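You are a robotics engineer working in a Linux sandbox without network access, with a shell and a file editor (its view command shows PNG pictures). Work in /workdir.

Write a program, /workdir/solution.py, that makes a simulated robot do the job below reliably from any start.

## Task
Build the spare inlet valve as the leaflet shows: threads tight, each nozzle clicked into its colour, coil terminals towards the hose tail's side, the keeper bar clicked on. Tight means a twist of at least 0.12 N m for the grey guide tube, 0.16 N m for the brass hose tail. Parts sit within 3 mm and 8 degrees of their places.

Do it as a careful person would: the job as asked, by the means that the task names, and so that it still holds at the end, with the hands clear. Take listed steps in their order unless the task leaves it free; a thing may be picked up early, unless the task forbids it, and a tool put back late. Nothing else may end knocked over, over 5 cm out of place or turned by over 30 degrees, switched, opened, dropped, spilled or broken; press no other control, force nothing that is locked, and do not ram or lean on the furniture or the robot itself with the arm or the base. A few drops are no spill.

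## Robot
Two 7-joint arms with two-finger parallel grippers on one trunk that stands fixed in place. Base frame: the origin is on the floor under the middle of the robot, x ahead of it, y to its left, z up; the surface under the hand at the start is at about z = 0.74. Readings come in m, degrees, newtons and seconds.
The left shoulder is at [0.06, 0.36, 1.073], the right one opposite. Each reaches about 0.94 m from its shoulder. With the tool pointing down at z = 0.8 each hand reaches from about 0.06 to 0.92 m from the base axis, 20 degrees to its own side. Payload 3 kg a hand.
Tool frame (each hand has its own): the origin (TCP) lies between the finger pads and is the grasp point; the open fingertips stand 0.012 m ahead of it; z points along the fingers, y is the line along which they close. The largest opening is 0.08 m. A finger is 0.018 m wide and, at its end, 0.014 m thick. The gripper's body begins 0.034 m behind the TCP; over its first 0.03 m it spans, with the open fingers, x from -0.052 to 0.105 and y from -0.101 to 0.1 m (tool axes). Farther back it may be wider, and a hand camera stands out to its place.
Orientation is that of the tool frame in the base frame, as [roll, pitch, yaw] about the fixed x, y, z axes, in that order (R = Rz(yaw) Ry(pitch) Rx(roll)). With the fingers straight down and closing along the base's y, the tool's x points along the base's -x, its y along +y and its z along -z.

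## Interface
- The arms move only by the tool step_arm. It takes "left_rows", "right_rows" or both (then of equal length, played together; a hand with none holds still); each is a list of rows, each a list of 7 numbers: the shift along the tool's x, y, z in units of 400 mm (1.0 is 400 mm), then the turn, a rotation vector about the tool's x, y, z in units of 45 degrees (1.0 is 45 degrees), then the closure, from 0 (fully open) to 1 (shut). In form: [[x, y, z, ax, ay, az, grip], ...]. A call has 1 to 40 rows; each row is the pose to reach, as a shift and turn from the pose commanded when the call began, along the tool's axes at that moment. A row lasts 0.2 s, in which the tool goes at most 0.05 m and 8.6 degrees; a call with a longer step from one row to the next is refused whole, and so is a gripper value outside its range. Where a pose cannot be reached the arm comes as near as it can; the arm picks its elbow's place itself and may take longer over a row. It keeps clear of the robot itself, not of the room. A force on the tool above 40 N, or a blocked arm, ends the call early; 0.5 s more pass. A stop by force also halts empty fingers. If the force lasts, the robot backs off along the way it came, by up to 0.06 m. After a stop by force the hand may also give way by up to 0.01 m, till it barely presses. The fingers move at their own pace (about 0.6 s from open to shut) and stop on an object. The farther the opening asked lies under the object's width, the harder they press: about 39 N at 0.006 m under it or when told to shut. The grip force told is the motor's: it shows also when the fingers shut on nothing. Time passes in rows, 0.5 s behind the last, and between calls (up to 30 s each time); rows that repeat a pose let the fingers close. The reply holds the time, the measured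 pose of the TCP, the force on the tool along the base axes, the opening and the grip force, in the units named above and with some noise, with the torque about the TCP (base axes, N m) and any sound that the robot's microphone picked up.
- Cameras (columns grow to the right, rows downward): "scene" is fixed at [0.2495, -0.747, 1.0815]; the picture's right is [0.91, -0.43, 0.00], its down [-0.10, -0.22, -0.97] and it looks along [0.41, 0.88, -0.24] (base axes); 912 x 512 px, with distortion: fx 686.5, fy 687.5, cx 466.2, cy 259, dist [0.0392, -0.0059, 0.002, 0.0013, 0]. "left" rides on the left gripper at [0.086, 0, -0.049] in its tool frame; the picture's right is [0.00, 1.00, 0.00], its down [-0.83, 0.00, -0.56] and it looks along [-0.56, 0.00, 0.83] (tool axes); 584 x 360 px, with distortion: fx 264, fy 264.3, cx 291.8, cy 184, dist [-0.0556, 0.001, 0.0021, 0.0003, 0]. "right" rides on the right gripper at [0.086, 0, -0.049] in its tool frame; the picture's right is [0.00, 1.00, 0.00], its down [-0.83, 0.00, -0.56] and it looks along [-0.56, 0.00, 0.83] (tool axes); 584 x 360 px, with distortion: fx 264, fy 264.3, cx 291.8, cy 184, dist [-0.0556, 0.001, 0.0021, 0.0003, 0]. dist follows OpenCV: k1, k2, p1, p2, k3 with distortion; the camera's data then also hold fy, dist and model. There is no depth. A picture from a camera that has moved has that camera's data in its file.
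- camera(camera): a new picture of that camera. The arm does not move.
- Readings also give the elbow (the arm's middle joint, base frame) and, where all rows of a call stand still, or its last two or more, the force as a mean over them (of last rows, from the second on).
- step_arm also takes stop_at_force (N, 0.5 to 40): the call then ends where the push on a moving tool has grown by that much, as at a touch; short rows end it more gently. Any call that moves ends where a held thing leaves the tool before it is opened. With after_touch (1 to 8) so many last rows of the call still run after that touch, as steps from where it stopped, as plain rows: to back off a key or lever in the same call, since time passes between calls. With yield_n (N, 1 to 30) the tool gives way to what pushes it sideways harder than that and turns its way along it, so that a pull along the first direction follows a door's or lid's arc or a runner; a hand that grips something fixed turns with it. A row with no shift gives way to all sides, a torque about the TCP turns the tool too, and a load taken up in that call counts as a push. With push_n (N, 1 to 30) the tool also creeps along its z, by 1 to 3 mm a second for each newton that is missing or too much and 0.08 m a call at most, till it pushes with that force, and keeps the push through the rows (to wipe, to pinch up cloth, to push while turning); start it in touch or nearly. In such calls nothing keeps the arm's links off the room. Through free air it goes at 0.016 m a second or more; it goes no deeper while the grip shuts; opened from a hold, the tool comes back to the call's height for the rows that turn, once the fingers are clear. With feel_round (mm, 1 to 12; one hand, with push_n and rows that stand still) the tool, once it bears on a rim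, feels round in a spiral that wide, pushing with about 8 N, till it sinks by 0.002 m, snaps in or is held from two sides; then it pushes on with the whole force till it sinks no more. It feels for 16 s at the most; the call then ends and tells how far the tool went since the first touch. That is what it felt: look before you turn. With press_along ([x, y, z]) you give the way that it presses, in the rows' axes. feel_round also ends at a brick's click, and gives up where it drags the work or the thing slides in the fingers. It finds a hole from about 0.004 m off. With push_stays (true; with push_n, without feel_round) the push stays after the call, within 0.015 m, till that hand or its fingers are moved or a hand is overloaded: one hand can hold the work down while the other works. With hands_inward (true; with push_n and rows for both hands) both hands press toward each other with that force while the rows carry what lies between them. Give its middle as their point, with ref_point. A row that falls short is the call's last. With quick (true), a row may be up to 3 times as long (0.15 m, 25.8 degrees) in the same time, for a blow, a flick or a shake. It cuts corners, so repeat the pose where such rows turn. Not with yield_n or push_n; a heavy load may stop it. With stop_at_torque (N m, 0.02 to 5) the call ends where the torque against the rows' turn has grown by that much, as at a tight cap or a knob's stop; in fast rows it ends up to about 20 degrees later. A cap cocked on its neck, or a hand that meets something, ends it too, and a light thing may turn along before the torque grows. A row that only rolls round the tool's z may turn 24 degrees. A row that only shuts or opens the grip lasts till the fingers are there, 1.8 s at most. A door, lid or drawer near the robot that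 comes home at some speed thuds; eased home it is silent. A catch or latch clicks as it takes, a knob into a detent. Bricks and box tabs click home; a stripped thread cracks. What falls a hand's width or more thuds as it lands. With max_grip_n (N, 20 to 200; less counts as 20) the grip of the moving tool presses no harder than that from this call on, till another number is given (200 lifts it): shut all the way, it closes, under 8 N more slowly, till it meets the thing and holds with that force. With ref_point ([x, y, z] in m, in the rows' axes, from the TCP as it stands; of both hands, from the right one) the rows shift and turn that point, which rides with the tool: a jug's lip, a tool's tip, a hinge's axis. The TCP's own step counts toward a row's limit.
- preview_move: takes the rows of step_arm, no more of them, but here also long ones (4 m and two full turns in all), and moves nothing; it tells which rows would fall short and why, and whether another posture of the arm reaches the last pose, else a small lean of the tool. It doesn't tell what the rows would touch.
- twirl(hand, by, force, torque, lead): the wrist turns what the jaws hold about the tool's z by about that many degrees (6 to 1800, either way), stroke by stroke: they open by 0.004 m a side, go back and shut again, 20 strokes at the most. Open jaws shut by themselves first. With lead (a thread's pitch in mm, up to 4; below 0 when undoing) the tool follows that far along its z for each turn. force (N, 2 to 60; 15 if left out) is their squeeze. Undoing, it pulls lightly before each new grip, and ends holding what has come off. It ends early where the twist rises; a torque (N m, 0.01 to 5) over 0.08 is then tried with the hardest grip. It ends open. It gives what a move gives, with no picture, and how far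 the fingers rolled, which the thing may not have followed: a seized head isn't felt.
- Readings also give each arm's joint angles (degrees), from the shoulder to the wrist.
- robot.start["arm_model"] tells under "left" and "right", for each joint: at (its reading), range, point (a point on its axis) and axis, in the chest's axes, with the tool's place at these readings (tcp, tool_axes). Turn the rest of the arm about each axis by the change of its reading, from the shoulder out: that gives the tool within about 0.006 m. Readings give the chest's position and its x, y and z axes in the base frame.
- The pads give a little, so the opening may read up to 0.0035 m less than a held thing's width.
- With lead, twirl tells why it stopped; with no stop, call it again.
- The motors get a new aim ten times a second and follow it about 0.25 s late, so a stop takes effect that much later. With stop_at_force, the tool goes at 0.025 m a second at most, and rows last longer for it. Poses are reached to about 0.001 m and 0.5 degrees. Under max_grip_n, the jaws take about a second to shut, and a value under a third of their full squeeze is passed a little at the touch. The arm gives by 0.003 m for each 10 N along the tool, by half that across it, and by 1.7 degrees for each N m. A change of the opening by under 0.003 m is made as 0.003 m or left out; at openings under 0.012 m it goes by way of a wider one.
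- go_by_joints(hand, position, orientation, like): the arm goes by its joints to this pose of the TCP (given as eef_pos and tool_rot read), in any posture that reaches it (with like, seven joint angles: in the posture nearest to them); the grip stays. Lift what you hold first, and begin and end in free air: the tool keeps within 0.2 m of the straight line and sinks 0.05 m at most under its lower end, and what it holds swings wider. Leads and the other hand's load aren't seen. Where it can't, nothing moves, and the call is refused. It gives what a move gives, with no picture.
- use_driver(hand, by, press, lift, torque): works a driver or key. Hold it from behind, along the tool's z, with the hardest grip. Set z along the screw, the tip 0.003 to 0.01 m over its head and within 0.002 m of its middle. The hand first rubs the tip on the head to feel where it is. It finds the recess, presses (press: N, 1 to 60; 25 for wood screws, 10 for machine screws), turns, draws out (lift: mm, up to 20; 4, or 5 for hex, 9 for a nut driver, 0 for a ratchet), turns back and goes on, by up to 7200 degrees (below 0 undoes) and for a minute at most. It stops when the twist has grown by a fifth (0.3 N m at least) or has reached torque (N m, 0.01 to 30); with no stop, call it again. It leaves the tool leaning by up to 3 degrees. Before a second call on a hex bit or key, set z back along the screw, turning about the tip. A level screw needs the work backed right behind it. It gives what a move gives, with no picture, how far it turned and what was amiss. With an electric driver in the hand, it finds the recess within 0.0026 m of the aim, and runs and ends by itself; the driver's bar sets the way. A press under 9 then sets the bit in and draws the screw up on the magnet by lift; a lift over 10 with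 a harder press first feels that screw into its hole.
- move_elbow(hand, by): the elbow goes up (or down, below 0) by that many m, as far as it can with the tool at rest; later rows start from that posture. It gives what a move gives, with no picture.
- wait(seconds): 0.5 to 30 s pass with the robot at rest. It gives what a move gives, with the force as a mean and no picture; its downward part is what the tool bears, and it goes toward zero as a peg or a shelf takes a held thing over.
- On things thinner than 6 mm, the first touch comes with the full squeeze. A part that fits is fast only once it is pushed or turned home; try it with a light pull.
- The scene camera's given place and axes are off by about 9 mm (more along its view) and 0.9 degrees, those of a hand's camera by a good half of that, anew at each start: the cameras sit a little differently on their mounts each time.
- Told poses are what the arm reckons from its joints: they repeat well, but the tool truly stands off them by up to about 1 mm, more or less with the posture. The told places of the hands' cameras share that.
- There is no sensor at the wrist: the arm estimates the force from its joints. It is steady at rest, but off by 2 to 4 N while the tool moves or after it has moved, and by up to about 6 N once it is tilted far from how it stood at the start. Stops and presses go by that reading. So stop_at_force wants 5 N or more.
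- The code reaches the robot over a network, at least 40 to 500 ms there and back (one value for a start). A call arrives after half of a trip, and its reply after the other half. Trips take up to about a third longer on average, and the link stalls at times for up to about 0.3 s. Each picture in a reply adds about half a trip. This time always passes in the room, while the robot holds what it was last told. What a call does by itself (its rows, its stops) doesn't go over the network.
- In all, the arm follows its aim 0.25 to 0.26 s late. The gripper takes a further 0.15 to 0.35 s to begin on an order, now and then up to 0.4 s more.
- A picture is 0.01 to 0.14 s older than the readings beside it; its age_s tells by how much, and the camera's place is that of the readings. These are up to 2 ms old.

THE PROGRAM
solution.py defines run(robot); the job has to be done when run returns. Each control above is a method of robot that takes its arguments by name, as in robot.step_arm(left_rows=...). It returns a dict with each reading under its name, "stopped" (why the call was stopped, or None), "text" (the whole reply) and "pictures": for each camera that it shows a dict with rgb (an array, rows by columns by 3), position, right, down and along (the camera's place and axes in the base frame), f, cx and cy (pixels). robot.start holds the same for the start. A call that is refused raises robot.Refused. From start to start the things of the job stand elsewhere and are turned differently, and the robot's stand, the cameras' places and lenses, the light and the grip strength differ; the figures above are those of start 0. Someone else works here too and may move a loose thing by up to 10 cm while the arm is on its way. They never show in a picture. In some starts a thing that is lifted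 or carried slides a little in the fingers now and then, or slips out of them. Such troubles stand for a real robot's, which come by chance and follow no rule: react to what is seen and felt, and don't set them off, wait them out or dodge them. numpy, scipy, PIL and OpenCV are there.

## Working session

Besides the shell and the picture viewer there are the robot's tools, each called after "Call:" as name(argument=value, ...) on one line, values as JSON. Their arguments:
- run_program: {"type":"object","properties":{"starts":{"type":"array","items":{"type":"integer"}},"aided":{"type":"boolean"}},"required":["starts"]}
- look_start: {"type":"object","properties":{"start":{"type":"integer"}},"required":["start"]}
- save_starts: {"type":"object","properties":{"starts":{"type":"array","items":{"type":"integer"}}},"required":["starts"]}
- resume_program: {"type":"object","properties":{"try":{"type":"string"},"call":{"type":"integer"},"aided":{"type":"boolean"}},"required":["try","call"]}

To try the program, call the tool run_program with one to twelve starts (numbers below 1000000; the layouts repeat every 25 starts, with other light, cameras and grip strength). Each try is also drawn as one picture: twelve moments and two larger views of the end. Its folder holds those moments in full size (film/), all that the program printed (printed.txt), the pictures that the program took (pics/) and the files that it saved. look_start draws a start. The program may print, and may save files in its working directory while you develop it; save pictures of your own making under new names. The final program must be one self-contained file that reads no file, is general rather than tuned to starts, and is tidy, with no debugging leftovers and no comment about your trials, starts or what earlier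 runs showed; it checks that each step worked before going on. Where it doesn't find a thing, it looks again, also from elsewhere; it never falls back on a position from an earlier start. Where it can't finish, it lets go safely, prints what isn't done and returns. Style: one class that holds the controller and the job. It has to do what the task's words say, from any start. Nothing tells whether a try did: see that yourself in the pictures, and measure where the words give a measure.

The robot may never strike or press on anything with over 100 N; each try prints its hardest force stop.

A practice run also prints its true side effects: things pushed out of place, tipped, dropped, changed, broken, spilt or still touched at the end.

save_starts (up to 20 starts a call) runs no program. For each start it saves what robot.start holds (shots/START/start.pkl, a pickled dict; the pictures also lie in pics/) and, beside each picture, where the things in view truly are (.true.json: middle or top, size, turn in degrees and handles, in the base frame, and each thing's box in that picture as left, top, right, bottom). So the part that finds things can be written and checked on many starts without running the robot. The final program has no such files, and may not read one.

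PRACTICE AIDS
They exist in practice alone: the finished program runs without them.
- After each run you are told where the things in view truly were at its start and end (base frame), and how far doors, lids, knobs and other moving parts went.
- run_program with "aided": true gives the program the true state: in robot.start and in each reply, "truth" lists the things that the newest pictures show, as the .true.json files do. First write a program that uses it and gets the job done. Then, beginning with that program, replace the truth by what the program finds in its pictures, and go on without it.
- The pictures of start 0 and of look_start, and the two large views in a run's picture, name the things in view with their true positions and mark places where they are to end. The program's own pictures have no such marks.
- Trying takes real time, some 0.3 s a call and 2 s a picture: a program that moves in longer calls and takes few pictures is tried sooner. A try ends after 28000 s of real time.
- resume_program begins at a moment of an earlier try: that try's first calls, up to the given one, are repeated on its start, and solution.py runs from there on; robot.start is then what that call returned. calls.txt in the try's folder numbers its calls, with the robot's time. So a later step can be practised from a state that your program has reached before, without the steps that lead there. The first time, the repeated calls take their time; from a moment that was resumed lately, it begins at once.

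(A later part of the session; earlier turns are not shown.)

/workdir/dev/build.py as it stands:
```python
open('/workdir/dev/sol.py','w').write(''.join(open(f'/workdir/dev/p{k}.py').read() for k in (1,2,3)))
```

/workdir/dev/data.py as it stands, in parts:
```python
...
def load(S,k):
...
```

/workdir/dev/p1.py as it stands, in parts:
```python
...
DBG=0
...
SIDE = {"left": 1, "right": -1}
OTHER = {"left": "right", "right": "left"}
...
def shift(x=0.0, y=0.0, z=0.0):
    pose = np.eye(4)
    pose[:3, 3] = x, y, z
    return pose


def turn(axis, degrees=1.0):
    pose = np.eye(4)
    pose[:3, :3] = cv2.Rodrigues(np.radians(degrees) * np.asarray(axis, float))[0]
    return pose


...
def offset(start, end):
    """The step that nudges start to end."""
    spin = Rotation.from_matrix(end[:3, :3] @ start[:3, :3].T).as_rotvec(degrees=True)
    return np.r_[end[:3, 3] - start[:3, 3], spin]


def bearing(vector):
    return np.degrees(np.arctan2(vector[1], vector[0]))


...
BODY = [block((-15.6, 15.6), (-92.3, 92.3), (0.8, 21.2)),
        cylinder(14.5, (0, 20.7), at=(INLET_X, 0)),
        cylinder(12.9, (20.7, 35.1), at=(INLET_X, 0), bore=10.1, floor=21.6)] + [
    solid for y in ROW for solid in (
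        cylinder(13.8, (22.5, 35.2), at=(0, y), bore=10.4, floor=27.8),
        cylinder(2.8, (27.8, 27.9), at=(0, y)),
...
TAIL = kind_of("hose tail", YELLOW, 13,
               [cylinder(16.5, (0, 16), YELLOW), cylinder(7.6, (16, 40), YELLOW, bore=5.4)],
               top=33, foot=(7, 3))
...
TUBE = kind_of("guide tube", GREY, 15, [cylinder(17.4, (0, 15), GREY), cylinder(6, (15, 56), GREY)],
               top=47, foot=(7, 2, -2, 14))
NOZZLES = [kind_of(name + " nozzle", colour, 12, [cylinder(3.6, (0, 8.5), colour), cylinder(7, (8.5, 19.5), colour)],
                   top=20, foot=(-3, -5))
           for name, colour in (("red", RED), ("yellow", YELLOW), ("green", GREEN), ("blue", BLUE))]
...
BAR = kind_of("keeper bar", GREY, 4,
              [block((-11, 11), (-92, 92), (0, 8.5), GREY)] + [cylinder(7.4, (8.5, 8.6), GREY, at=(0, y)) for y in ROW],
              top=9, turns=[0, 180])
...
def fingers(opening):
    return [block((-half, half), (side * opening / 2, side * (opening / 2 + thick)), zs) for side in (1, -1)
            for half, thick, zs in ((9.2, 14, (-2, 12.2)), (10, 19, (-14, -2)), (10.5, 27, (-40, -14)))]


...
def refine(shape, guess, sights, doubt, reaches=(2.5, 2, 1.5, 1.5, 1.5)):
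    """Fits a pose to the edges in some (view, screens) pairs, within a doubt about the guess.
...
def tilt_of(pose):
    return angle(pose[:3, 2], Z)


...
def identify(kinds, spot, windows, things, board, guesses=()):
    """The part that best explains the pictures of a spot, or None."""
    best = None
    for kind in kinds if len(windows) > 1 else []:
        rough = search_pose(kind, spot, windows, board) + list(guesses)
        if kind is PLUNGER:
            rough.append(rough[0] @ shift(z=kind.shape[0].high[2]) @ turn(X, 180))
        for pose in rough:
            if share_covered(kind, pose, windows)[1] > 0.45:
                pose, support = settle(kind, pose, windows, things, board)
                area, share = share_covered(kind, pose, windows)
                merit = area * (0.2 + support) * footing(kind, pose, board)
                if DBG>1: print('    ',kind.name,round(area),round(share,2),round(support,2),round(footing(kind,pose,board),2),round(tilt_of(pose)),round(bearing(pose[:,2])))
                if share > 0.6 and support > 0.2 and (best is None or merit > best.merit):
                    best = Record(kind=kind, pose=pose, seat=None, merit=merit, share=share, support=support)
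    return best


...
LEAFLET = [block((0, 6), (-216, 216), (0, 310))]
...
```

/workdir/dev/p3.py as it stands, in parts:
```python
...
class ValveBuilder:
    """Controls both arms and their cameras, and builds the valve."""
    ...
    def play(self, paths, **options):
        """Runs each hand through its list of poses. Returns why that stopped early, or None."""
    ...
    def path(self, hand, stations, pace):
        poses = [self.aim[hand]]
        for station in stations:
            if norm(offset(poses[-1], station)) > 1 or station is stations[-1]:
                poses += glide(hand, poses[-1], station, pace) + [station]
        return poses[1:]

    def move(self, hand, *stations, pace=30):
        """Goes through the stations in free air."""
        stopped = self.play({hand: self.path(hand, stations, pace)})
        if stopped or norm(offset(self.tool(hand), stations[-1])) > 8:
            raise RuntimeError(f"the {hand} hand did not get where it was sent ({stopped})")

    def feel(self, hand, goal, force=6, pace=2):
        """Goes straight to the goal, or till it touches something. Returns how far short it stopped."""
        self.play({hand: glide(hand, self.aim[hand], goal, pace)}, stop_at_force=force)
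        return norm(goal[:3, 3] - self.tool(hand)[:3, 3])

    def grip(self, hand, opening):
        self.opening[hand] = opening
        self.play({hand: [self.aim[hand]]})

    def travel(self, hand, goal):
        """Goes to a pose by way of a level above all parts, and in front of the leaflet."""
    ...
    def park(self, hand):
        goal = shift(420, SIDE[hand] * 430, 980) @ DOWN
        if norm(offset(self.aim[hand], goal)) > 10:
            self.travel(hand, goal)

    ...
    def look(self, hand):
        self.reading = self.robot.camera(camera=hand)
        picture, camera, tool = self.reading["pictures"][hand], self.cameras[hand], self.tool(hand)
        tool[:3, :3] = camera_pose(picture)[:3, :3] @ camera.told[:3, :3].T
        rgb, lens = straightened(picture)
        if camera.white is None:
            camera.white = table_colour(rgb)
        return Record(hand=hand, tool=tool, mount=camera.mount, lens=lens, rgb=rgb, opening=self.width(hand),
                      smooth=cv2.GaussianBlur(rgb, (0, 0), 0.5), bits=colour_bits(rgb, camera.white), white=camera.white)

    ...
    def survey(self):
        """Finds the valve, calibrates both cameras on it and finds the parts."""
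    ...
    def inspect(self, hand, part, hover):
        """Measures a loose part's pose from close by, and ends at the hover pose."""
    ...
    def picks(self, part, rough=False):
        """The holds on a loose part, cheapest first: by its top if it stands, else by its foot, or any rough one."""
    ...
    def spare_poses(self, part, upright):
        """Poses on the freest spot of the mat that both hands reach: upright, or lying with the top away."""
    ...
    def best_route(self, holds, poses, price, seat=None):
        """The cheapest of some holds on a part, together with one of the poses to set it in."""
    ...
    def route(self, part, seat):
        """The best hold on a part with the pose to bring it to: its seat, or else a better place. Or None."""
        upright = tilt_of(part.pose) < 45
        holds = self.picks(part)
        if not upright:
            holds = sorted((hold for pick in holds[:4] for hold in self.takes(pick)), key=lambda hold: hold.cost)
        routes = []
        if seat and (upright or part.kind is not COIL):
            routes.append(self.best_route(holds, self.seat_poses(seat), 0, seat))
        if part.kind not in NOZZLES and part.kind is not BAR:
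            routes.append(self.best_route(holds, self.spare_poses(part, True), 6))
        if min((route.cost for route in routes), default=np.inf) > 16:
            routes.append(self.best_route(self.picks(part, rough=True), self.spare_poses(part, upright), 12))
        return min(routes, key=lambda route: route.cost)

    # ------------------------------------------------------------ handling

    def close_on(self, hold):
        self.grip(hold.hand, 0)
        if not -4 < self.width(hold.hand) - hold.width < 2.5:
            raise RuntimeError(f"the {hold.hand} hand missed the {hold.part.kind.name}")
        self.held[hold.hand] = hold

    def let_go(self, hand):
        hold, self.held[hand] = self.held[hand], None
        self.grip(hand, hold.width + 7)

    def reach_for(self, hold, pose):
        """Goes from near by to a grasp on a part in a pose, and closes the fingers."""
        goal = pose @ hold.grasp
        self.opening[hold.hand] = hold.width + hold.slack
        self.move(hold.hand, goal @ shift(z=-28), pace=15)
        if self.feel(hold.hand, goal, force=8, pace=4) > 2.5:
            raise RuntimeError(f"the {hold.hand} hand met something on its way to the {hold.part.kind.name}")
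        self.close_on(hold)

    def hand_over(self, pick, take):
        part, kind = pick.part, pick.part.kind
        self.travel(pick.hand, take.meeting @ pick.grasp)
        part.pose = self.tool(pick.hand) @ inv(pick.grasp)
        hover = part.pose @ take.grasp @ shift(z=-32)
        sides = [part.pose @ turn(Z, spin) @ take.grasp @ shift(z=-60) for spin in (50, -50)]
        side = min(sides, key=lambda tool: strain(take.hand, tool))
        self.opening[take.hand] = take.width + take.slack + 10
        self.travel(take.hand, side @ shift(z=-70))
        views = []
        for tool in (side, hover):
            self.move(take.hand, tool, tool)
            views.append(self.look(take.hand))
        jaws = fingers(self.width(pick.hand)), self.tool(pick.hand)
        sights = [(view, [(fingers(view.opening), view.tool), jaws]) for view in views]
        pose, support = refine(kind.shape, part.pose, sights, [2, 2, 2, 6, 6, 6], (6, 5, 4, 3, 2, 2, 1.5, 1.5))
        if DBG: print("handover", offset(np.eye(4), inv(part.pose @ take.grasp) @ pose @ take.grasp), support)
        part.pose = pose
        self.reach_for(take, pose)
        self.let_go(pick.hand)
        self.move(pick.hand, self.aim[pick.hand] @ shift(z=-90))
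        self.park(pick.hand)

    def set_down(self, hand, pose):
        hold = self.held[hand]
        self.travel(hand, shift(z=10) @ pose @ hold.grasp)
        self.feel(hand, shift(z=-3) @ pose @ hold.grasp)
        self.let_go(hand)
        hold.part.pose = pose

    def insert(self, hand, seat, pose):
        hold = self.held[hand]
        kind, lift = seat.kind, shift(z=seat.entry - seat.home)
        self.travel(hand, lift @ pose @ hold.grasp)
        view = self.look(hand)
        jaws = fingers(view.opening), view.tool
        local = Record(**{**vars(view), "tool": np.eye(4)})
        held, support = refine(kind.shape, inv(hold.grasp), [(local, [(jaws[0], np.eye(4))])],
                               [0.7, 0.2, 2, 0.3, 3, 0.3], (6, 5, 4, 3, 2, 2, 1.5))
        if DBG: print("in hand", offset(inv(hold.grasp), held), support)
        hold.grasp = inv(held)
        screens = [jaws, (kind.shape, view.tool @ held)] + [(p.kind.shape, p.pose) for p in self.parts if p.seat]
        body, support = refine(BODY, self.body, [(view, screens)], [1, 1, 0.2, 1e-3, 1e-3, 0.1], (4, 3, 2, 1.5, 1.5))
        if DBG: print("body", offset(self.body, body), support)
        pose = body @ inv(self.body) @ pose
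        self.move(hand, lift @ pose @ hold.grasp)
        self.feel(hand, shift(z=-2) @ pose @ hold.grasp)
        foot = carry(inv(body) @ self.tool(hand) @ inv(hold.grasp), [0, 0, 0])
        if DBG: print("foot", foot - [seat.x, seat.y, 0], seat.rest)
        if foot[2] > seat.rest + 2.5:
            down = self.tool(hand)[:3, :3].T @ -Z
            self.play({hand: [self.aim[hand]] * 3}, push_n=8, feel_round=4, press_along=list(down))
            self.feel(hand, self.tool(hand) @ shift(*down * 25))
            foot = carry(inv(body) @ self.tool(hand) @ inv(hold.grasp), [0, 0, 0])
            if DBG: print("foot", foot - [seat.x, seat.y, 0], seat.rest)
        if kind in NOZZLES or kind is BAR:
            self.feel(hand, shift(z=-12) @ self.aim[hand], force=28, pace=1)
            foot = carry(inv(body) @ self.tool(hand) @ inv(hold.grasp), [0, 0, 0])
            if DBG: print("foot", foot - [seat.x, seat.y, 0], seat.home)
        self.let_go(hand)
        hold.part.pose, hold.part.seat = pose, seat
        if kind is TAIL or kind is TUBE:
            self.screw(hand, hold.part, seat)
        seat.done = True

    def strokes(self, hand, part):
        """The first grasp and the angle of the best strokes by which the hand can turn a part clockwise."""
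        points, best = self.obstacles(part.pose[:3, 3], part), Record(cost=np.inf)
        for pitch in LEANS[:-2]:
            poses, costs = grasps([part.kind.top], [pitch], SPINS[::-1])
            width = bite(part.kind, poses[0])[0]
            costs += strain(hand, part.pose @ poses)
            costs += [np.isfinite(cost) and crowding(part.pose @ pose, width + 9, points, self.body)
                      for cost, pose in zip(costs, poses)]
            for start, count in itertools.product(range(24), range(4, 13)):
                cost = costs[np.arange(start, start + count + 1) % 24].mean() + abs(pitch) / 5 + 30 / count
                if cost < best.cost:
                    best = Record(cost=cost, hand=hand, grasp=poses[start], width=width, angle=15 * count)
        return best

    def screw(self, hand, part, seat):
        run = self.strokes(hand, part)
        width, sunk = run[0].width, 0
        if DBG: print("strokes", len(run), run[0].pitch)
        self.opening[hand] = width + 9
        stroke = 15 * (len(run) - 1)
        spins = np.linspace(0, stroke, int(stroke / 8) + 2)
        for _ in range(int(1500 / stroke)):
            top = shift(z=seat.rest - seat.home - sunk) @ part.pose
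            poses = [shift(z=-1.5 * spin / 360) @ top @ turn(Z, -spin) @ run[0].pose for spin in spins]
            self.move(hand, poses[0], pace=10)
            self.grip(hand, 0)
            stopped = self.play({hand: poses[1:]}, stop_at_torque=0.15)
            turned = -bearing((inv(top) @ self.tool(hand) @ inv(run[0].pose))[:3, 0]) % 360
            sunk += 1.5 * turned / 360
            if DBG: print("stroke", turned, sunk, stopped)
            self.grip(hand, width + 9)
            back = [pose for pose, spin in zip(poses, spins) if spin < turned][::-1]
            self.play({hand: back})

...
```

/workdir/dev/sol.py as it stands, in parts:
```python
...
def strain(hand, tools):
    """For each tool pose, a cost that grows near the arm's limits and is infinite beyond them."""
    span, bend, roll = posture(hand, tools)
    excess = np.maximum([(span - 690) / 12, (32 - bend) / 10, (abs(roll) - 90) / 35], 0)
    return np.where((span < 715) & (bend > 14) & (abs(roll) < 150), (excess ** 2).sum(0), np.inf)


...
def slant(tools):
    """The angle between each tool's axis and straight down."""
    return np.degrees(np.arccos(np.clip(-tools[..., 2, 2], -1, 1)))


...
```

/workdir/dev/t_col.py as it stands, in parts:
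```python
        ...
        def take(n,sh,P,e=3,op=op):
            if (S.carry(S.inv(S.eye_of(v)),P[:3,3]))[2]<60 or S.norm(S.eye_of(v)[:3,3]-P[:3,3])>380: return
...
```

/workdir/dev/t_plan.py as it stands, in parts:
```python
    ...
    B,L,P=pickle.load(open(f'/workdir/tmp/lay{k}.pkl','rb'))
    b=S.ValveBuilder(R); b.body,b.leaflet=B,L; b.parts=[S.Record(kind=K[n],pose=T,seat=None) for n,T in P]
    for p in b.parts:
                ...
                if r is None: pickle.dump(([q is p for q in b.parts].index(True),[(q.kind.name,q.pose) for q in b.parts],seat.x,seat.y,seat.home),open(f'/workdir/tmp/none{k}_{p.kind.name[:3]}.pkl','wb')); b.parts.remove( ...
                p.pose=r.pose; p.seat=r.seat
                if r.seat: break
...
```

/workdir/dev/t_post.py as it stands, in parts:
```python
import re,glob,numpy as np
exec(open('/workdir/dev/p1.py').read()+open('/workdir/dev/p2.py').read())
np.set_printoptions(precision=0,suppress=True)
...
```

View /workdir/start0/pics/000_scene.png

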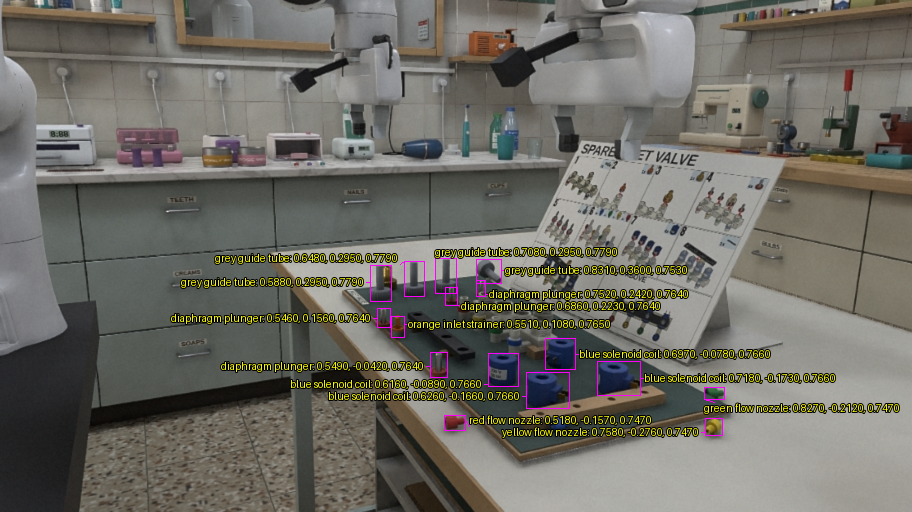

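```bash
cd /workdir; python3 - <<'EOF'
import re
s=open('dev/p3.py').read()
s=s.replace('''        self.reading = self.robot.camera(camera=hand)
        picture, camera, tool = self.reading["pictures"][hand], self.cameras[hand], self.tool(hand)
''','''        picture, camera, tool = self.robot.camera(camera=hand)["pictures"][hand], self.cameras[hand], self.tool(hand)
''')
s=s.replace('''            routes.append(self.best_route(holds, self.spare_poses(part, True), 6))
        if min((route.cost for route in routes), default=np.inf) > 16:
            routes.append(self.best_route(self.picks(part, rough=True), self.spare_poses(part, upright), 12))
''','''            routes.append(self.best_route(holds, self.spare_poses(part, True), 12 + 20 * part.moves if upright else 6))
        if min((route.cost for route in routes), default=np.inf) > 16:
            routes.append(self.best_route(self.picks(part, rough=True), self.spare_poses(part, upright),
                                          12 + 20 * part.moves))
''')
i=s.index("    # ------------------------------------------------------------ handling")
a=s.index("    def strokes(self"); b=s.index("    def screw(self")
strokes=s[a:b]
s=s[:i]+'''    # ------------------------------------------------------------ handling

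    def close_on(self, hold):
        self.grip(hold.hand, 0)
        width = self.width(hold.hand)
        if width < 3 or not hold.rough and not -4 < width - hold.width < 2.5:
            raise RuntimeError(f"the {hold.hand} hand missed the {hold.part.kind.name}")
        self.held[hold.hand] = hold

    def let_go(self, hand):
        hold, self.held[hand] = self.held[hand], None
        self.grip(hand, hold.width + 7)

    def reach_for(self, hold, pose):
        """Goes from near by to a grasp on a part in a pose, and closes the fingers."""
        goal = pose @ hold.grasp @ shift(y=hold.drag)
        self.opening[hold.hand] = hold.width + hold.slack
        self.move(hold.hand, goal @ shift(z=-28), pace=15)
        if self.feel(hold.hand, goal, force=8, pace=4) > 2.5:
            raise RuntimeError(f"the {hold.hand} hand met something on its way to the {hold.part.kind.name}")
        self.close_on(hold)

    def hand_over(self, take):
        pick, kind = take.giver, take.part.kind
        self.travel(pick.hand, take.meeting @ pick.grasp)
        pose = self.tool(pick.hand) @ inv(pick.grasp)
        hover = pose @ take.grasp @ shift(z=-32)
        sides = [pose @ turn(Z, spin) @ take.grasp @ shift(z=-60) for spin in (50, -50)]
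        side = min(sides, key=lambda tool: strain(take.hand, tool))
        self.opening[take.hand] = take.width + take.slack + 10
        self.travel(take.hand, side @ shift(z=-70))
        views = []
        for tool in (side, hover):
            self.move(take.hand, tool, tool)
            views.append(self.look(take.hand))
        jaws = fingers(self.width(pick.hand)), self.tool(pick.hand)
        sights = [(view, [(fingers(view.opening), view.tool), jaws]) for view in views]
        found, support = refine(kind.shape, pose, sights, [2, 2, 2, 6, 6, 6], (6, 5, 4, 3, 2, 2, 1.5, 1.5))
        if DBG: print("handover", offset(np.eye(4), inv(pose @ take.grasp) @ found @ take.grasp), support)
        self.reach_for(take, found)
        self.let_go(pick.hand)
        self.move(pick.hand, self.aim[pick.hand] @ shift(z=-90))
        self.park(pick.hand)

    def set_down(self, hand, pose):
        hold = self.held[hand]
        self.travel(hand, shift(z=10) @ pose @ hold.grasp)
        self.feel(hand, shift(z=-3) @ pose @ hold.grasp)
        self.let_go(hand)
        hold.part.pose = pose
        hold.part.moves += 1

    def foot(self, hand):
        """How high the held part's foot is in the valve."""
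        return (inv(self.body) @ self.tool(hand) @ inv(self.held[hand].grasp))[2, 3]

    def insert(self, hand, seat, pose):
        hold = self.held[hand]
        kind, lift = seat.kind, shift(z=seat.entry - seat.home)
        self.travel(hand, lift @ pose @ hold.grasp)
        view = self.look(hand)
        jaws = fingers(view.opening), view.tool
        local = Record(**{**vars(view), "tool": np.eye(4)})
        held, support = refine(kind.shape, inv(hold.grasp), [(local, [(jaws[0], np.eye(4))])],
                               [0.7, 0.2, 2, 0.3, 3, 0.3], (6, 5, 4, 3, 2, 2, 1.5))
        if DBG: print("in hand", offset(inv(hold.grasp), held), support)
        hold.grasp = inv(held)
        screens = [jaws, (kind.shape, view.tool @ held)] + [(p.kind.shape, p.pose) for p in self.parts if p.seat]
        body, support = refine(BODY, self.body, [(view, screens)], [1, 1, 0.2, 1e-3, 1e-3, 0.1], (4, 3, 2, 1.5, 1.5))
        if DBG: print("body", offset(self.body, body), support)
        pose = body @ inv(self.body) @ pose
        self.move(hand, lift @ pose @ hold.grasp)
        self.feel(hand, shift(z=-2) @ pose @ hold.grasp)
        if DBG: print("foot", self.foot(hand), seat.rest)
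        if self.foot(hand) > seat.rest + 2.5:
            down = self.tool(hand)[:3, :3].T @ -Z
            self.play({hand: [self.aim[hand]] * 3}, push_n=8, feel_round=4, press_along=list(down))
            self.feel(hand, self.tool(hand) @ shift(*down * (self.foot(hand) - seat.home + 2)))
            if DBG: print("foot", self.foot(hand), seat.rest)
        if kind in NOZZLES or kind is BAR:
            self.feel(hand, shift(z=-12) @ self.aim[hand], force=28, pace=1)
            if DBG: print("foot", self.foot(hand), seat.home)
        self.let_go(hand)
        hold.part.pose, hold.part.seat = pose, seat
        if kind is TAIL or kind is TUBE:
            self.screw(hold.part, seat, hand)
        seat.done = True

'''+strokes+'''    def screw(self, part, seat, near):
        run = min((self.strokes(hand, part) for hand in SIDE), key=lambda run: run.cost - 2 * (run.hand == near))
        hand, sunk = run.hand, 0
        if DBG: print("strokes", hand, run.angle, slant(run.grasp))
        self.park(OTHER[hand])
        self.opening[hand] = run.width + 9
        self.travel(hand, shift(z=seat.rest - seat.home) @ part.pose @ run.grasp)
        spins = np.linspace(0, run.angle, int(run.angle / 8) + 2)
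        for _ in range(int(1400 / run.angle)):
            top = shift(z=max(seat.rest - seat.home - sunk, 0)) @ part.pose
            poses = [shift(z=-1.5 * spin / 360) @ top @ turn(Z, -spin) @ run.grasp for spin in spins]
            self.move(hand, poses[0], pace=10)
            self.grip(hand, 0)
            stopped = self.play({hand: poses[1:]}, stop_at_torque=0.15)
            turned = (10 - bearing((inv(top) @ self.tool(hand) @ inv(run.grasp))[:3, 0])) % 360 - 10
            sunk += 1.5 * turned / 360
            if DBG: print("stroke", turned, sunk, stopped)
            self.grip(hand, run.width + 9)
            self.play({hand: [pose for pose, spin in zip(poses, spins) if spin < turned][::-1] or poses[:1]})

    def advance(self, seats):
        """Moves one part into its seat, or nearer to that."""
        options = [(part, seat) for seat in seats for part in self.parts if not part.seat and part.kind is seat.kind
                   and (seat is seats[0] or part.kind in NOZZLES)]
        best = Record(cost=np.inf)
        for part, seat in sorted(options, key=lambda option: tilt_of(option[0].pose) > 45):
            route = self.route(part, seat)
            if route.cost < best.cost:
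                best, goal = route, seat
            if best.cost < 8:
                break
        if np.isinf(best.cost):
            raise RuntimeError(f"no {seats[0].kind.name} can be taken")
        pick = best.hold.giver or best.hold
        part, looker = pick.part, pick.hand
        self.park(OTHER[looker])
        self.opening[looker] = min(pick.width + 24, 80)
        self.inspect(looker, part, part.pose @ pick.grasp @ shift(0, pick.drag, -40))
        route = self.route(part, goal)
        if np.isinf(route.cost):
            raise RuntimeError(f"the {part.kind.name} cannot be taken")
        pick = route.hold.giver or route.hold
        if DBG: print("route", part.kind.name, part.pose[:3, 3], tilt_of(part.pose), route.cost, pick.hand, "rough" * pick.rough, "handover" * bool(route.hold.giver), "seat" * bool(route.seat))
        self.park(OTHER[pick.hand])
        hover = part.pose @ pick.grasp @ shift(0, pick.drag, -40)
        if norm(offset(self.aim[pick.hand], hover)) > 15:
            self.travel(pick.hand, hover)
        self.reach_for(pick, part.pose)
        if route.hold.giver:
            self.hand_over(route.hold)
        if route.seat:
            self.insert(route.hold.hand, route.seat, route.pose)
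        else:
            self.set_down(route.hold.hand, route.pose)

    def build(self):
        if self.body is None:
            self.survey()
        for step in self.steps:
            while seats := [seat for seat in step if not seat.done]:
                self.advance(seats)
        for hand in SIDE:
            self.park(hand)


def run(robot):
    ValveBuilder(robot).build()
'''
open('dev/p3.py','w').write(s)
p=open('dev/p1.py').read()
p=p.replace("best = Record(kind=kind, pose=pose, seat=None, merit=merit,","best = Record(kind=kind, pose=pose, seat=None, moves=0, merit=merit,")
open('dev/p1.py','w').write(p)
EOF
sed -i 's/S.Record(kind=K\[n\],pose=T,seat=None)/S.Record(kind=K[n],pose=T,seat=None,moves=0)/; s/p.pose=r.pose; p.seat=r.seat$/p.pose=r.pose; p.seat=r.seat; p.moves+=1/' dev/t_plan.py
cat > dev/wrap.py <<'EOF'
"dev wrapper: logs calls, records replies, pickles states. cfg.json: {state: path, stop: n transfers, until: step index}"
import sys, os, json, pickle, time, builtins, traceback, io, shutil
sys.path.insert(0,'/workdir/dev')
import numpy as np
np.set_printoptions(precision=2,suppress=True,linewidth=200)
def load_sol(path='/workdir/dev/sol.py'):
    import types
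    S=types.ModuleType('sol'); sys.modules['sol']=S
    exec(compile(open(path).read(),path,'exec'),S.__dict__); return S
def consts(S):
    c={k.name:k for k in S.KINDS}; c.update({'s'+k.name:k.shape for k in S.KINDS}); c.update(BODY=S.BODY,LEAFLET=S.LEAFLET); return c
def dump(S,obj,path):
    ids={id(v):k for k,v in consts(S).items()}
    with open(path,'wb') as f:
        p=pickle.Pickler(f); p.persistent_id=lambda o: ids.get(id(o)); p.dump(obj)
def undump(S,path):
    u=pickle.Unpickler(open(path,'rb')); u.persistent_load=consts(S).__getitem__; return u.load()
class Halt(BaseException): pass
SKIP=('left_','right_','chest','t:','left joints','right joints')
class Proxy:
    def __init__(s,robot,n,log):
        s.robot,s.start,s.n,s.log,s.Refused=robot,robot.start,n,log,robot.Refused; s.truth=robot.start.get('truth'); s.t=0
        os.makedirs('rec',exist_ok=True); pickle.dump(dict(robot.start),open('rec/start.pkl','wb'))
    def __getattr__(s,name):
        def call(**kw):
            who='>'.join([f.name for f in traceback.extract_stack() if f.filename.endswith('sol.py') and f.name not in('play','build','advance','run','<listcomp>')][-3:])
            try: r=getattr(s.robot,name)(**kw)
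            except Exception as e:
                s.log(f'REFUSED {name} {who} {e}'); raise
            s.n+=1; s.truth=r.get('truth') or s.truth; s.t=r.get('t',s.t)
            pickle.dump((name,kw,dict(r)),open(f'rec/{s.n}.pkl','wb'))
            if name=='camera': s.log(f'#{s.n} {who} cam {kw["camera"]}'); return r
            hs=[h for h in('left','right') if h+'_rows' in kw or kw.get('hand')==h]
            o={k:v for k,v in kw.items() if not k.endswith('_rows') and k not in('hand','press_along')}
            f=lambda v,m=1,d=1:','.join(f'{x*m:.{d}f}' for x in v)
            t=f'#{s.n} t{r["t"]:.0f} {who}'+''.join(f' {h[0].upper()}[{len(kw.get(h+"_rows",[]))}] {f(r[h+"_eef_pos"],1000)} F{f(r[h+"_contact_force"],1,0)} Tz{r[h+"_torque"][2]:.2f} w{r[h+"_gripper_width"]*1000:.1f}/{r[h+"_finger_force"]:.0f}' for h in hs)
            ex=[l for l in r['text'].split('\n') if l and not l.startswith(SKIP)]
            s.log(t+(f' {o}' if o else '')+(f' STOP {r["stopped"]}' if r['stopped'] else '')+(f' {ex}' if ex else ''))
            return r
        return call
def run(robot):
    cfg=json.load(open('/workdir/dev/cfg.json'))
    open('sol.py','w').write(''.join(open(f'/workdir/dev/p{k}.py').read() for k in (1,2,3)))
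    S=load_sol(os.path.abspath('sol.py')); S.DBG=1
    fh=open('log.txt','w')
    def log(*a):
        builtins.print(*[round(float(x),2) if isinstance(x,(float,np.floating)) else x for x in a],file=fh,flush=True)
    S.print=log
    st=undump(S,cfg['state']) if cfg.get('state') and robot.start['t']>0 else None
    px=Proxy(robot,st['n'] if st else 0,log)
    if st:
        b=S.ValveBuilder.__new__(S.ValveBuilder); vars(b).update(st['vars']); b.robot=px
        if cfg.get('patch'): exec(cfg['patch'],dict(S=S,b=b,np=np))
    else: b=S.ValveBuilder(px)
    adv=b.advance; count=[0]; t0=time.time()
    def advance(*a,**k):
        dump(S,dict(n=px.n,vars={k:v for k,v in vars(b).items() if k not in('robot','advance')}),f'rec/state{px.n}.pkl')
        if count[0]>=cfg.get('stop',999) or a[0][0].kind.name==cfg.get('until'): raise Halt
        count[0]+=1; log(f'=== advance {a[0][0].kind.name} state{px.n} real {time.time()-t0:.0f} cpu {time.process_time():.0f}')
        return adv(*a,**k)
    b.advance=advance
    try:
        if cfg.get('probe'): exec(open(cfg['probe']).read(),dict(S=S,b=b,np=np,log=log,print=log,px=px))
        else: b.build()
    except Halt: log('halt')
    except Exception: log(traceback.format_exc()); print(traceback.format_exc()[-300:])
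    log('end',px.n,px.t,time.time()-t0); print('end call',px.n,'t',px.t,'real',round(time.time()-t0))
EOF
cat > solution.py <<'EOF'
import sys; sys.path.insert(0,'/workdir/dev')
from wrap import run
EOF
echo '{}' > dev/cfg.json
cd dev; python3 t_plan.py 0 11 | cut -c1-170
```

```text
layout 0 [707.9  59.8]
   red nozzle [ 528. -159.] tilt 90 10.4 r pitch 90 w7+10 lean 0 > l pitch 0 w14+10 seat 
   blue nozzle [ 615. -226.] tilt 90 21.7 r pitch 90 w20+10 rough 5 lean 0 ASIDE 
  time 24
layout 11 [757.8  10.4]
   hose tail [603. 312.] tilt 0 5.5 l pitch 15 w15+10 lean 15 seat stroke 105 pitch 15
   guide tube [894. 271.] tilt 92 22.8 l pitch 74 w38+10 rough 63 lean 22 ASIDE 
   red nozzle [ 884. -249.] tilt 90 31.5 r pitch 78 w14+5 rough 104 lean 15 ASIDE 
   yellow nozzle [ 781. -302.] tilt 90 16.7 r pitch 90 w15+10 rough 86 lean 0 ASIDE 
   green nozzle [ 696. -291.] tilt 90 10.5 r pitch 95 w7+10 lean 5 > l pitch 0 w14+10 seat 
   blue nozzle [ 599. -269.] tilt 90 9.0 r pitch 80 w7+10 lean 11 > l pitch 5 w14+10 seat 
   coil [599. -40.] tilt 0 8.2 r pitch 0 w33+10 lean 0 seat 
   coil [ 861. -163.] tilt 0 9.4 r pitch 15 w33+10 lean 15 seat 
  time 18
```

Call:
run_program(starts=[0,2], aided=true)

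```text
start 0: the program ran to its end; ended at 804 s after 370 calls; force stops 0; side effects: none; picture: runs/011_start0/film.png
truly, at the start (base frame, m): diaphragm plunger middle [0.752, 0.242, 0.764], turned -166.0 degrees; blue solenoid coil middle [0.616, -0.089, 0.766], turned -57.0 degrees; diaphragm plunger middle [0.549, -0.042, 0.764], turned -128.0 degrees; blue solenoid coil middle [0.718, -0.173, 0.766], turned -147.0 degrees; diaphragm plunger middle [0.546, 0.156, 0.764], turned 65.0 degrees; blue solenoid coil middle [0.697, -0.078, 0.766], turned 119.0 degrees; diaphragm plunger middle [0.686, 0.223, 0.764], turned -28.0 degrees; blue solenoid coil middle [0.626, -0.166, 0.766], turned -147.0 degrees; orange inlet strainer middle [0.551, 0.108, 0.765], turned 102.0 degrees; grey guide tube middle [0.588, 0.295, 0.779], turned -90.0 degrees; red flow nozzle middle [0.518, -0.157, 0.747], turned 83.0 degrees; grey guide tube middle [0.648, 0.295, 0.779], turned -90.0 degrees; yellow flow nozzle middle [0.758, -0.276, 0.747], turned -159.0 degrees; grey guide tube middle [0.708, 0.295, 0.779], turned -90.0 degrees; green flow nozzle middle [0.827, -0.212, 0.747], turned -19.0 degrees; grey guide tube middle [0.831, 0.36, 0.753], turned 0.0 degrees
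truly, at the end (base frame, m): blue solenoid coil middle [0.616, -0.089, 0.766], turned -57.0 degrees; blue solenoid coil middle [0.718, -0.173, 0.766], turned -147.0 degrees; blue solenoid coil middle [0.697, -0.078, 0.766], turned 119.0 degrees; blue solenoid coil middle [0.626, -0.166, 0.766], turned -147.0 degrees; grey guide tube middle [0.708, 0.138, 0.804], turned -86.0 degrees; red flow nozzle middle [0.518, -0.157, 0.747], turned 83.0 degrees; grey guide tube middle [0.708, 0.086, 0.803], turned -165.0 degrees; yellow flow nozzle middle [0.67, 0.086, 0.79], turned 4.0 degrees; grey guide tube middle [0.708, 0.034, 0.804], turned -134.0 degrees; green flow nozzle middle [0.827, -0.212, 0.747], turned -19.0 degrees; grey guide tube middle [0.708, -0.018, 0.803], turned -39.0 degrees; blue flow nozzle middle [0.605, -0.225, 0.758], turned 85.0 degrees; brass hose tail middle [0.76, 0.06, 0.796], turned 122.0 degrees; black keeper bar middle [0.593, 0.06, 0.763], turned -90.0 degrees
[0], *back, up[1], goal, pace=40)
    ~~~~~~~~~^^^^^^^^^^^^^^^^^^^^^^^^^^^^^^^^^^^^^^^^^^
  File "/workdir/runs/011_start0/sol.py", line 926, in move
    raise RuntimeError(f"the {hand} hand did not get where it was sent ({stopped})")
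RuntimeError: the left hand did not get where it was sent (None)

end call 370 t 803.7 real 1084

start 2: the program ran to its end; ended at 104 s after 46 calls; force stops 0; side effects: valve tail on the floor; picture: runs/011_start2/film.png
truly, at the start (base frame, m): diaphragm plunger middle [0.789, -0.084, 0.747], turned 134.0 degrees; blue solenoid coil middle [0.505, -0.223, 0.766], turned -55.0 degrees; diaphragm plunger middle [0.494, 0.13, 0.764], turned 148.0 degrees; blue solenoid coil middle [0.602, -0.232, 0.766], turned 6.0 degrees; diaphragm plunger middle [0.507, -0.113, 0.764], turned -85.0 degrees; blue solenoid coil middle [0.686, -0.187, 0.766], turned -123.0 degrees; diaphragm plunger middle [0.683, 0.257, 0.764], turned 70.0 degrees; blue solenoid coil middle [0.462, -0.052, 0.754], turned 92.0 degrees; orange inlet strainer middle [0.498, 0.017, 0.765], turned -114.0 degrees; grey guide tube middle [0.763, 0.08, 0.757], turned 50.0 degrees; red flow nozzle middle [0.775, -0.302, 0.747], turned -6.0 degrees; grey guide tube middle [0.598, 0.195, 0.779], turned -90.0 degrees; yellow flow nozzle middle [0.634, -0.366, 0.747], turned -62.0 degrees; grey guide tube middle [0.658, 0.195, 0.779], turned -90.0 degrees; green flow nozzle middle [0.678, -0.348, 0.758], turned 87.0 degrees; grey guide tube middle [0.806, 0.231, 0.753], turned 100.0 degrees
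truly, at the end (base frame, m): diaphragm plunger middle [0.789, -0.084, 0.747], turned 134.0 degrees; blue solenoid coil middle [0.505, -0.223, 0.766], turned -55.0 degrees; diaphragm plunger middle [0.494, 0.13, 0.764], turned 148.0 degrees; blue solenoid coil middle [0.602, -0.232, 0.766], turned 6.0 degrees; diaphragm plunger middle [0.507, -0.113, 0.764], turned -85.0 degrees; blue solenoid coil middle [0.686, -0.187, 0.766], turned -124.0 degrees; diaphragm plunger middle [0.683, 0.257, 0.764], turned 70.0 degrees; blue solenoid coil middle [0.462, -0.052, 0.754], turned 92.0 degrees; orange inlet strainer middle [0.71, -0.04, 0.787], turned -159.0 degrees; grey guide tube middle [0.763, 0.08, 0.757], turned 50.0 degrees; red flow nozzle middle [0.775, -0.302, 0.747], turned -6.0 degrees; grey guide tube middle [0.598, 0.195, 0.779], turned -90.0 degrees; yellow flow nozzle middle [0.634, -0.366, 0.747], turned -62.0 degrees; grey guide tube middle [0.658, 0.195, 0.779], turned -90.0 degrees; green flow nozzle middle [0.678, -0.348, 0.758], turned 87.0 degrees; grey guide tube middle [0.806, 0.231, 0.753], turned 100.0 degrees
/workdir/runs/011_start2/sol.py", line 926, in move
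    raise RuntimeError(f"the {hand} hand did not get where it was sent ({stopped})")
RuntimeError: the left hand did not get where it was sent (stopped in row 6 (left hand): the held thing left the tool; the commanded pose is now the measured one)

end call 46 t 104.3 real 108
```

```bash
cd /workdir; grep -v '^#' runs/011_start0/log.txt | cut -c1-130 | head -130; tail -32 runs/011_start2/log.txt | cut -c1-260 | head -18
```

```text
1.57
1.28
leaflet 49.12
body right [708.19  59.49 751.21] 0.54
body left [707.97  59.92 750.89] 0.51
64 4.85 [588. 296. 760.] ('guide tube', '0.91 0.60')
64 4.77 [648. 298. 760.] ('guide tube', '0.91 0.57')
64 4.64 [710. 300. 759.] ('guide tube', '0.90 0.52')
64 4.51 [828. 377. 759.] ('guide tube', '0.83 0.48')
64 4.5 [592.  60. 760.] ('keeper bar', '0.81 0.59')
64 1.4 [593. 102. 764.] None
64 1.36 [594.  16. 766.] None
64 1.17 [819. 350. 767.] None
64 1.15 [593. 124. 761.] None
64 1.09 [594. -11. 761.] None
64 1.05 [593.  81. 763.] None
64 1.01 [591.  38. 759.] None
32 4.96 [704. -78. 760.] ('coil', '0.98 0.51')
32 4.93 [610. -96. 760.] ('coil', '0.98 0.46')
32 4.59 [ 628. -165.  761.] ('coil', '0.96 0.55')
32 4.05 [ 724. -171.  761.] ('coil', '0.97 0.51')
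32 3.17 [ 615. -125.  757.] None
32 2.91 [ 716. -103.  754.] None
32 1.34 [ 603. -225.  754.] ('blue nozzle', '0.99 0.47')
32 1.16 [ 604. -142.  751.] None
32 1.07 [688. -52. 771.] None
32 0.71 [ 699. -102.  754.] None
32 0.71 [608. -66. 773.] None
32 0.67 [721. -55. 747.] None
8 4.82 [618. 348. 760.] ('hose tail', '0.85 0.45')
8 1.88 [ 757. -275.  754.] ('yellow nozzle', '0.92 0.59')
8 0.48 [ 741. -211.  776.] None
8 0.42 [623. 366. 759.] None
8 0.35 [614. 327. 774.] None
8 0.14 [ 740. -276.  768.] None
4 1.98 [551. 108. 762.] ('strainer', '0.88 0.33')
2 1.8 [549. -42. 753.] ('plunger', '0.91 0.50')
2 1.62 [546. 155. 753.] ('plunger', '0.93 0.53')
2 1.59 [686. 223. 753.] ('plunger', '0.90 0.47')
2 1.56 [752. 242. 754.] ('plunger', '0.87 0.51')
1 1.07 [ 515. -157.  748.] ('red nozzle', '0.92 0.53')
16 1.0 [ 825. -210.  749.] ('green nozzle', '0.77 0.45')
=== advance strainer state26 real 62 cpu 36
route strainer [551.01 108.12 751.04] 0.0 0.69 left   seat
in hand [-0.6  -0.12 -0.57 -0.01 -2.87 -0.  ] 0.47
body [ 0.23  0.19  0.11 -0.    0.   -0.  ] 0.46
foot 23.03 22
=== advance hose tail state38 real 98 cpu 38
route hose tail [617.95 344.99 751.06] 0.0 0.29 left   seat
in hand [-0.49 -0.15  0.36 -0.03 -1.46 -0.  ] 0.32
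body [-0.1   0.2  -0.21  0.    0.   -0.03] 0.52
foot 29.28 29
strokes left 180 0.0
stroke 180.27 0.75 None
stroke 39.27 0.91 stopped in row 6 (left hand): the torque grew by the amount asked; the commanded pose is now the measured one
stroke 180.17 1.67 None
stroke 180.17 2.42 None
stroke 179.77 3.17 None
stroke 34.37 3.31 stopped in row 6 (left hand): the torque grew by the amount asked; the commanded pose is now the measured one
stroke 50.07 3.52 stopped in row 8 (left hand): the torque grew by the amount asked; the commanded pose is now the measured one
=== advance plunger state86 real 288 cpu 40
route plunger [548.91 -41.95 751.05] 0.0 0.28 left   seat
in hand [-0.16 -0.02 -0.23 -0.    0.93  0.  ] 0.27
body [ 0.15  0.51  0.04  0.   -0.   -0.07] 0.43
foot 27.78 28.5
=== advance plunger state98 real 310 cpu 43
route plunger [545.78 156.03 751.07] 0.0 0.3 left   seat
in hand [-0.45 -0.06  0.41  0.    2.9   0.  ] 0.27
body [ 0.15  0.33 -0.24  0.   -0.   -0.03] 0.43
foot 27.88 28.5
=== advance plunger state110 real 333 cpu 45
route plunger [686.12 222.93 751.06] 0.0 0.28 left   seat
in hand [ 0.33 -0.13 -0.11 -0.03  0.28  0.  ] 0.36
body [ 0.08  0.12  0.36 -0.    0.   -0.05] 0.44
foot 28.35 28.5
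=== advance plunger state122 real 354 cpu 47
route plunger [751.93 241.78 751.05] 0.0 0.26 left   seat
in hand [-0.05  0.04 -0.33  0.    0.15  0.  ] 0.35
body [ 0.11  0.22 -0.11  0.    0.   -0.04] 0.39
foot 28.57 28.5
=== advance guide tube state134 real 376 cpu 49
route guide tube [587.65 295.42 751.  ] 0.0 0.32 left   seat
in hand [ 0.84 -0.06  0.11  0.04 -0.23  0.  ] 0.29
body [-0.02  0.41 -0.19  0.   -0.   -0.01] 0.44
foot 34.94 29
foot 28.14 29
strokes left 180 0.0
stroke 114.28 0.48 stopped in row 16 (left hand): the torque grew by the amount asked; the commanded pose is now the measured one
stroke 49.28 0.68 stopped in row 7 (left hand): the torque grew by the amount asked; the commanded pose is now the measured one
stroke 179.98 1.43 None
stroke 179.98 2.18 None
stroke 173.28 2.9 stopped in row 23 (left hand): the torque grew by the amount asked; the commanded pose is now the measured one
stroke 5.98 2.93 stopped in row 3 (left hand): the torque grew by the amount asked; the commanded pose is now the measured one
stroke 10.38 2.97 stopped in row 3 (left hand): the torque grew by the amount asked; the commanded pose is now the measured one
=== advance guide tube state184 real 538 cpu 51
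route guide tube [647.55 295.09 751.  ] 0.0 0.37 left   seat
in hand [ 0.75  0.01 -0.14  0.12  0.21 -0.  ] 0.23
body [-0.    0.42 -0.12  0.    0.    0.11] 0.46
foot 28.39 29
strokes left 180 0.0
stroke 117.1 0.49 stopped in row 16 (left hand): the torque grew by the amount asked; the commanded pose is now the measured one
stroke 47.2 0.68 stopped in row 7 (left hand): the torque grew by the amount asked; the commanded pose is now the measured one
stroke 31.8 0.82 stopped in row 5 (left hand): the torque grew by the amount asked; the commanded pose is now the measured one
stroke 12.0 0.87 stopped in row 3 (left hand): the torque grew by the amount asked; the commanded pose is now the measured one
stroke 179.9 1.62 None
stroke 180.1 2.37 None
stroke 168.5 3.07 stopped in row 22 (left hand): the torque grew by the amount asked; the commanded pose is now the measured one
=== advance guide tube state232 real 681 cpu 53
route guide tube [707.66 294.63 751.04] 0.0 0.34 left   seat
in hand [ 0.53 -0.12  0.21 -0.14  0.4   0.  ] 0.26
body [-0.15  0.43 -0.01  0.    0.    0.05] 0.46
foot 35.43 29
foot 28.33 29
strokes left 180 0.0
stroke 47.45 0.2 stopped in row 8 (left hand): the torque grew by the amount asked; the commanded pose is now the measured one
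stroke 179.95 0.95 None
stroke 43.65 1.13 stopped in row 7 (left hand): the torque grew by the amount asked; the commanded pose is now the measured one
stroke 25.45 1.24 stopped in row 4 (left hand): the torque grew by the amount asked; the commanded pose is now the measured one
stroke 153.35 1.87 stopped in row 21 (left hand): the torque grew by the amount asked; the commanded pose is now the measured one
stroke 179.95 2.62 None
stroke 74.05 2.93 stopped in row 11 (left hand): the torque grew by the amount asked; the commanded pose is now the measured one
=== advance guide tube state282 real 822 cpu 54
route guide tube [827.49 387.91 760.69] 104.72 1.2 left  handover seat
handover [ 0.3  -1.03 -0.26 -1.06 -0.1   0.  ] 0.34
in hand [ 0.16  0.04  0.67  0.07  2.13 -0.  ] 0.28
body [-0.2  -0.15 -0.05 -0.   -0.    0.16] 0.52
foot 27.8 29
strokes right 180 0.0
stroke 180.16 0.75 None
stroke 179.96 1.5 None
#39 t94 inspect>travel>move L[15] 525.9,239.2,863.3 F-0,-0,0 Tz0.27 w38.9/0
#40 inspect>look cam left
#41 t97 inspect>travel>move L[13] 525.4,239.1,825.6 F-1,-0,1 Tz0.47 w38.9/0
#42 inspect>look cam left
route hose tail [525.35 239.25 750.69] 0.0 0.3 left   seat
#43 t100 reach_for>move L[2] 525.4,239.4,813.9 F-1,0,0 Tz0.28 w24.9/0
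#44 t102 reach_for>feel L[8] 525.4,239.3,786.1 F-1,-0,0 Tz0.30 w24.9/0 {'stop_at_force': 8}
#45 t103 reach_for>close_on>grip L[1] 525.3,239.3,786.1 F-1,-1,1 Tz0.24 w16.4/32
#46 t104 insert>travel>move L[17] 548.0,206.7,885.6 F1,-1,-0 Tz0.14 w0.0/24 STOP stopped in row 6 (left hand): the held thing left the tool; the commanded pose is now the measured one ['heard: thud', 'stopped in row 6 (left hand): the held thing left the tool;
Traceback (most recent call last):
  File "/workdir/dev/wrap.py", line 64, in run
    else: b.build()
          ~~~~~~~^^
  File "/workdir/runs/011_start2/sol.py", line 1336, in build
    self.advance(seats)
    ~~~~~~~~~~~~^^^^^^^
  File "/workdir/dev/wrap.py", line 60, in advance
    return adv(*a,**k)
```

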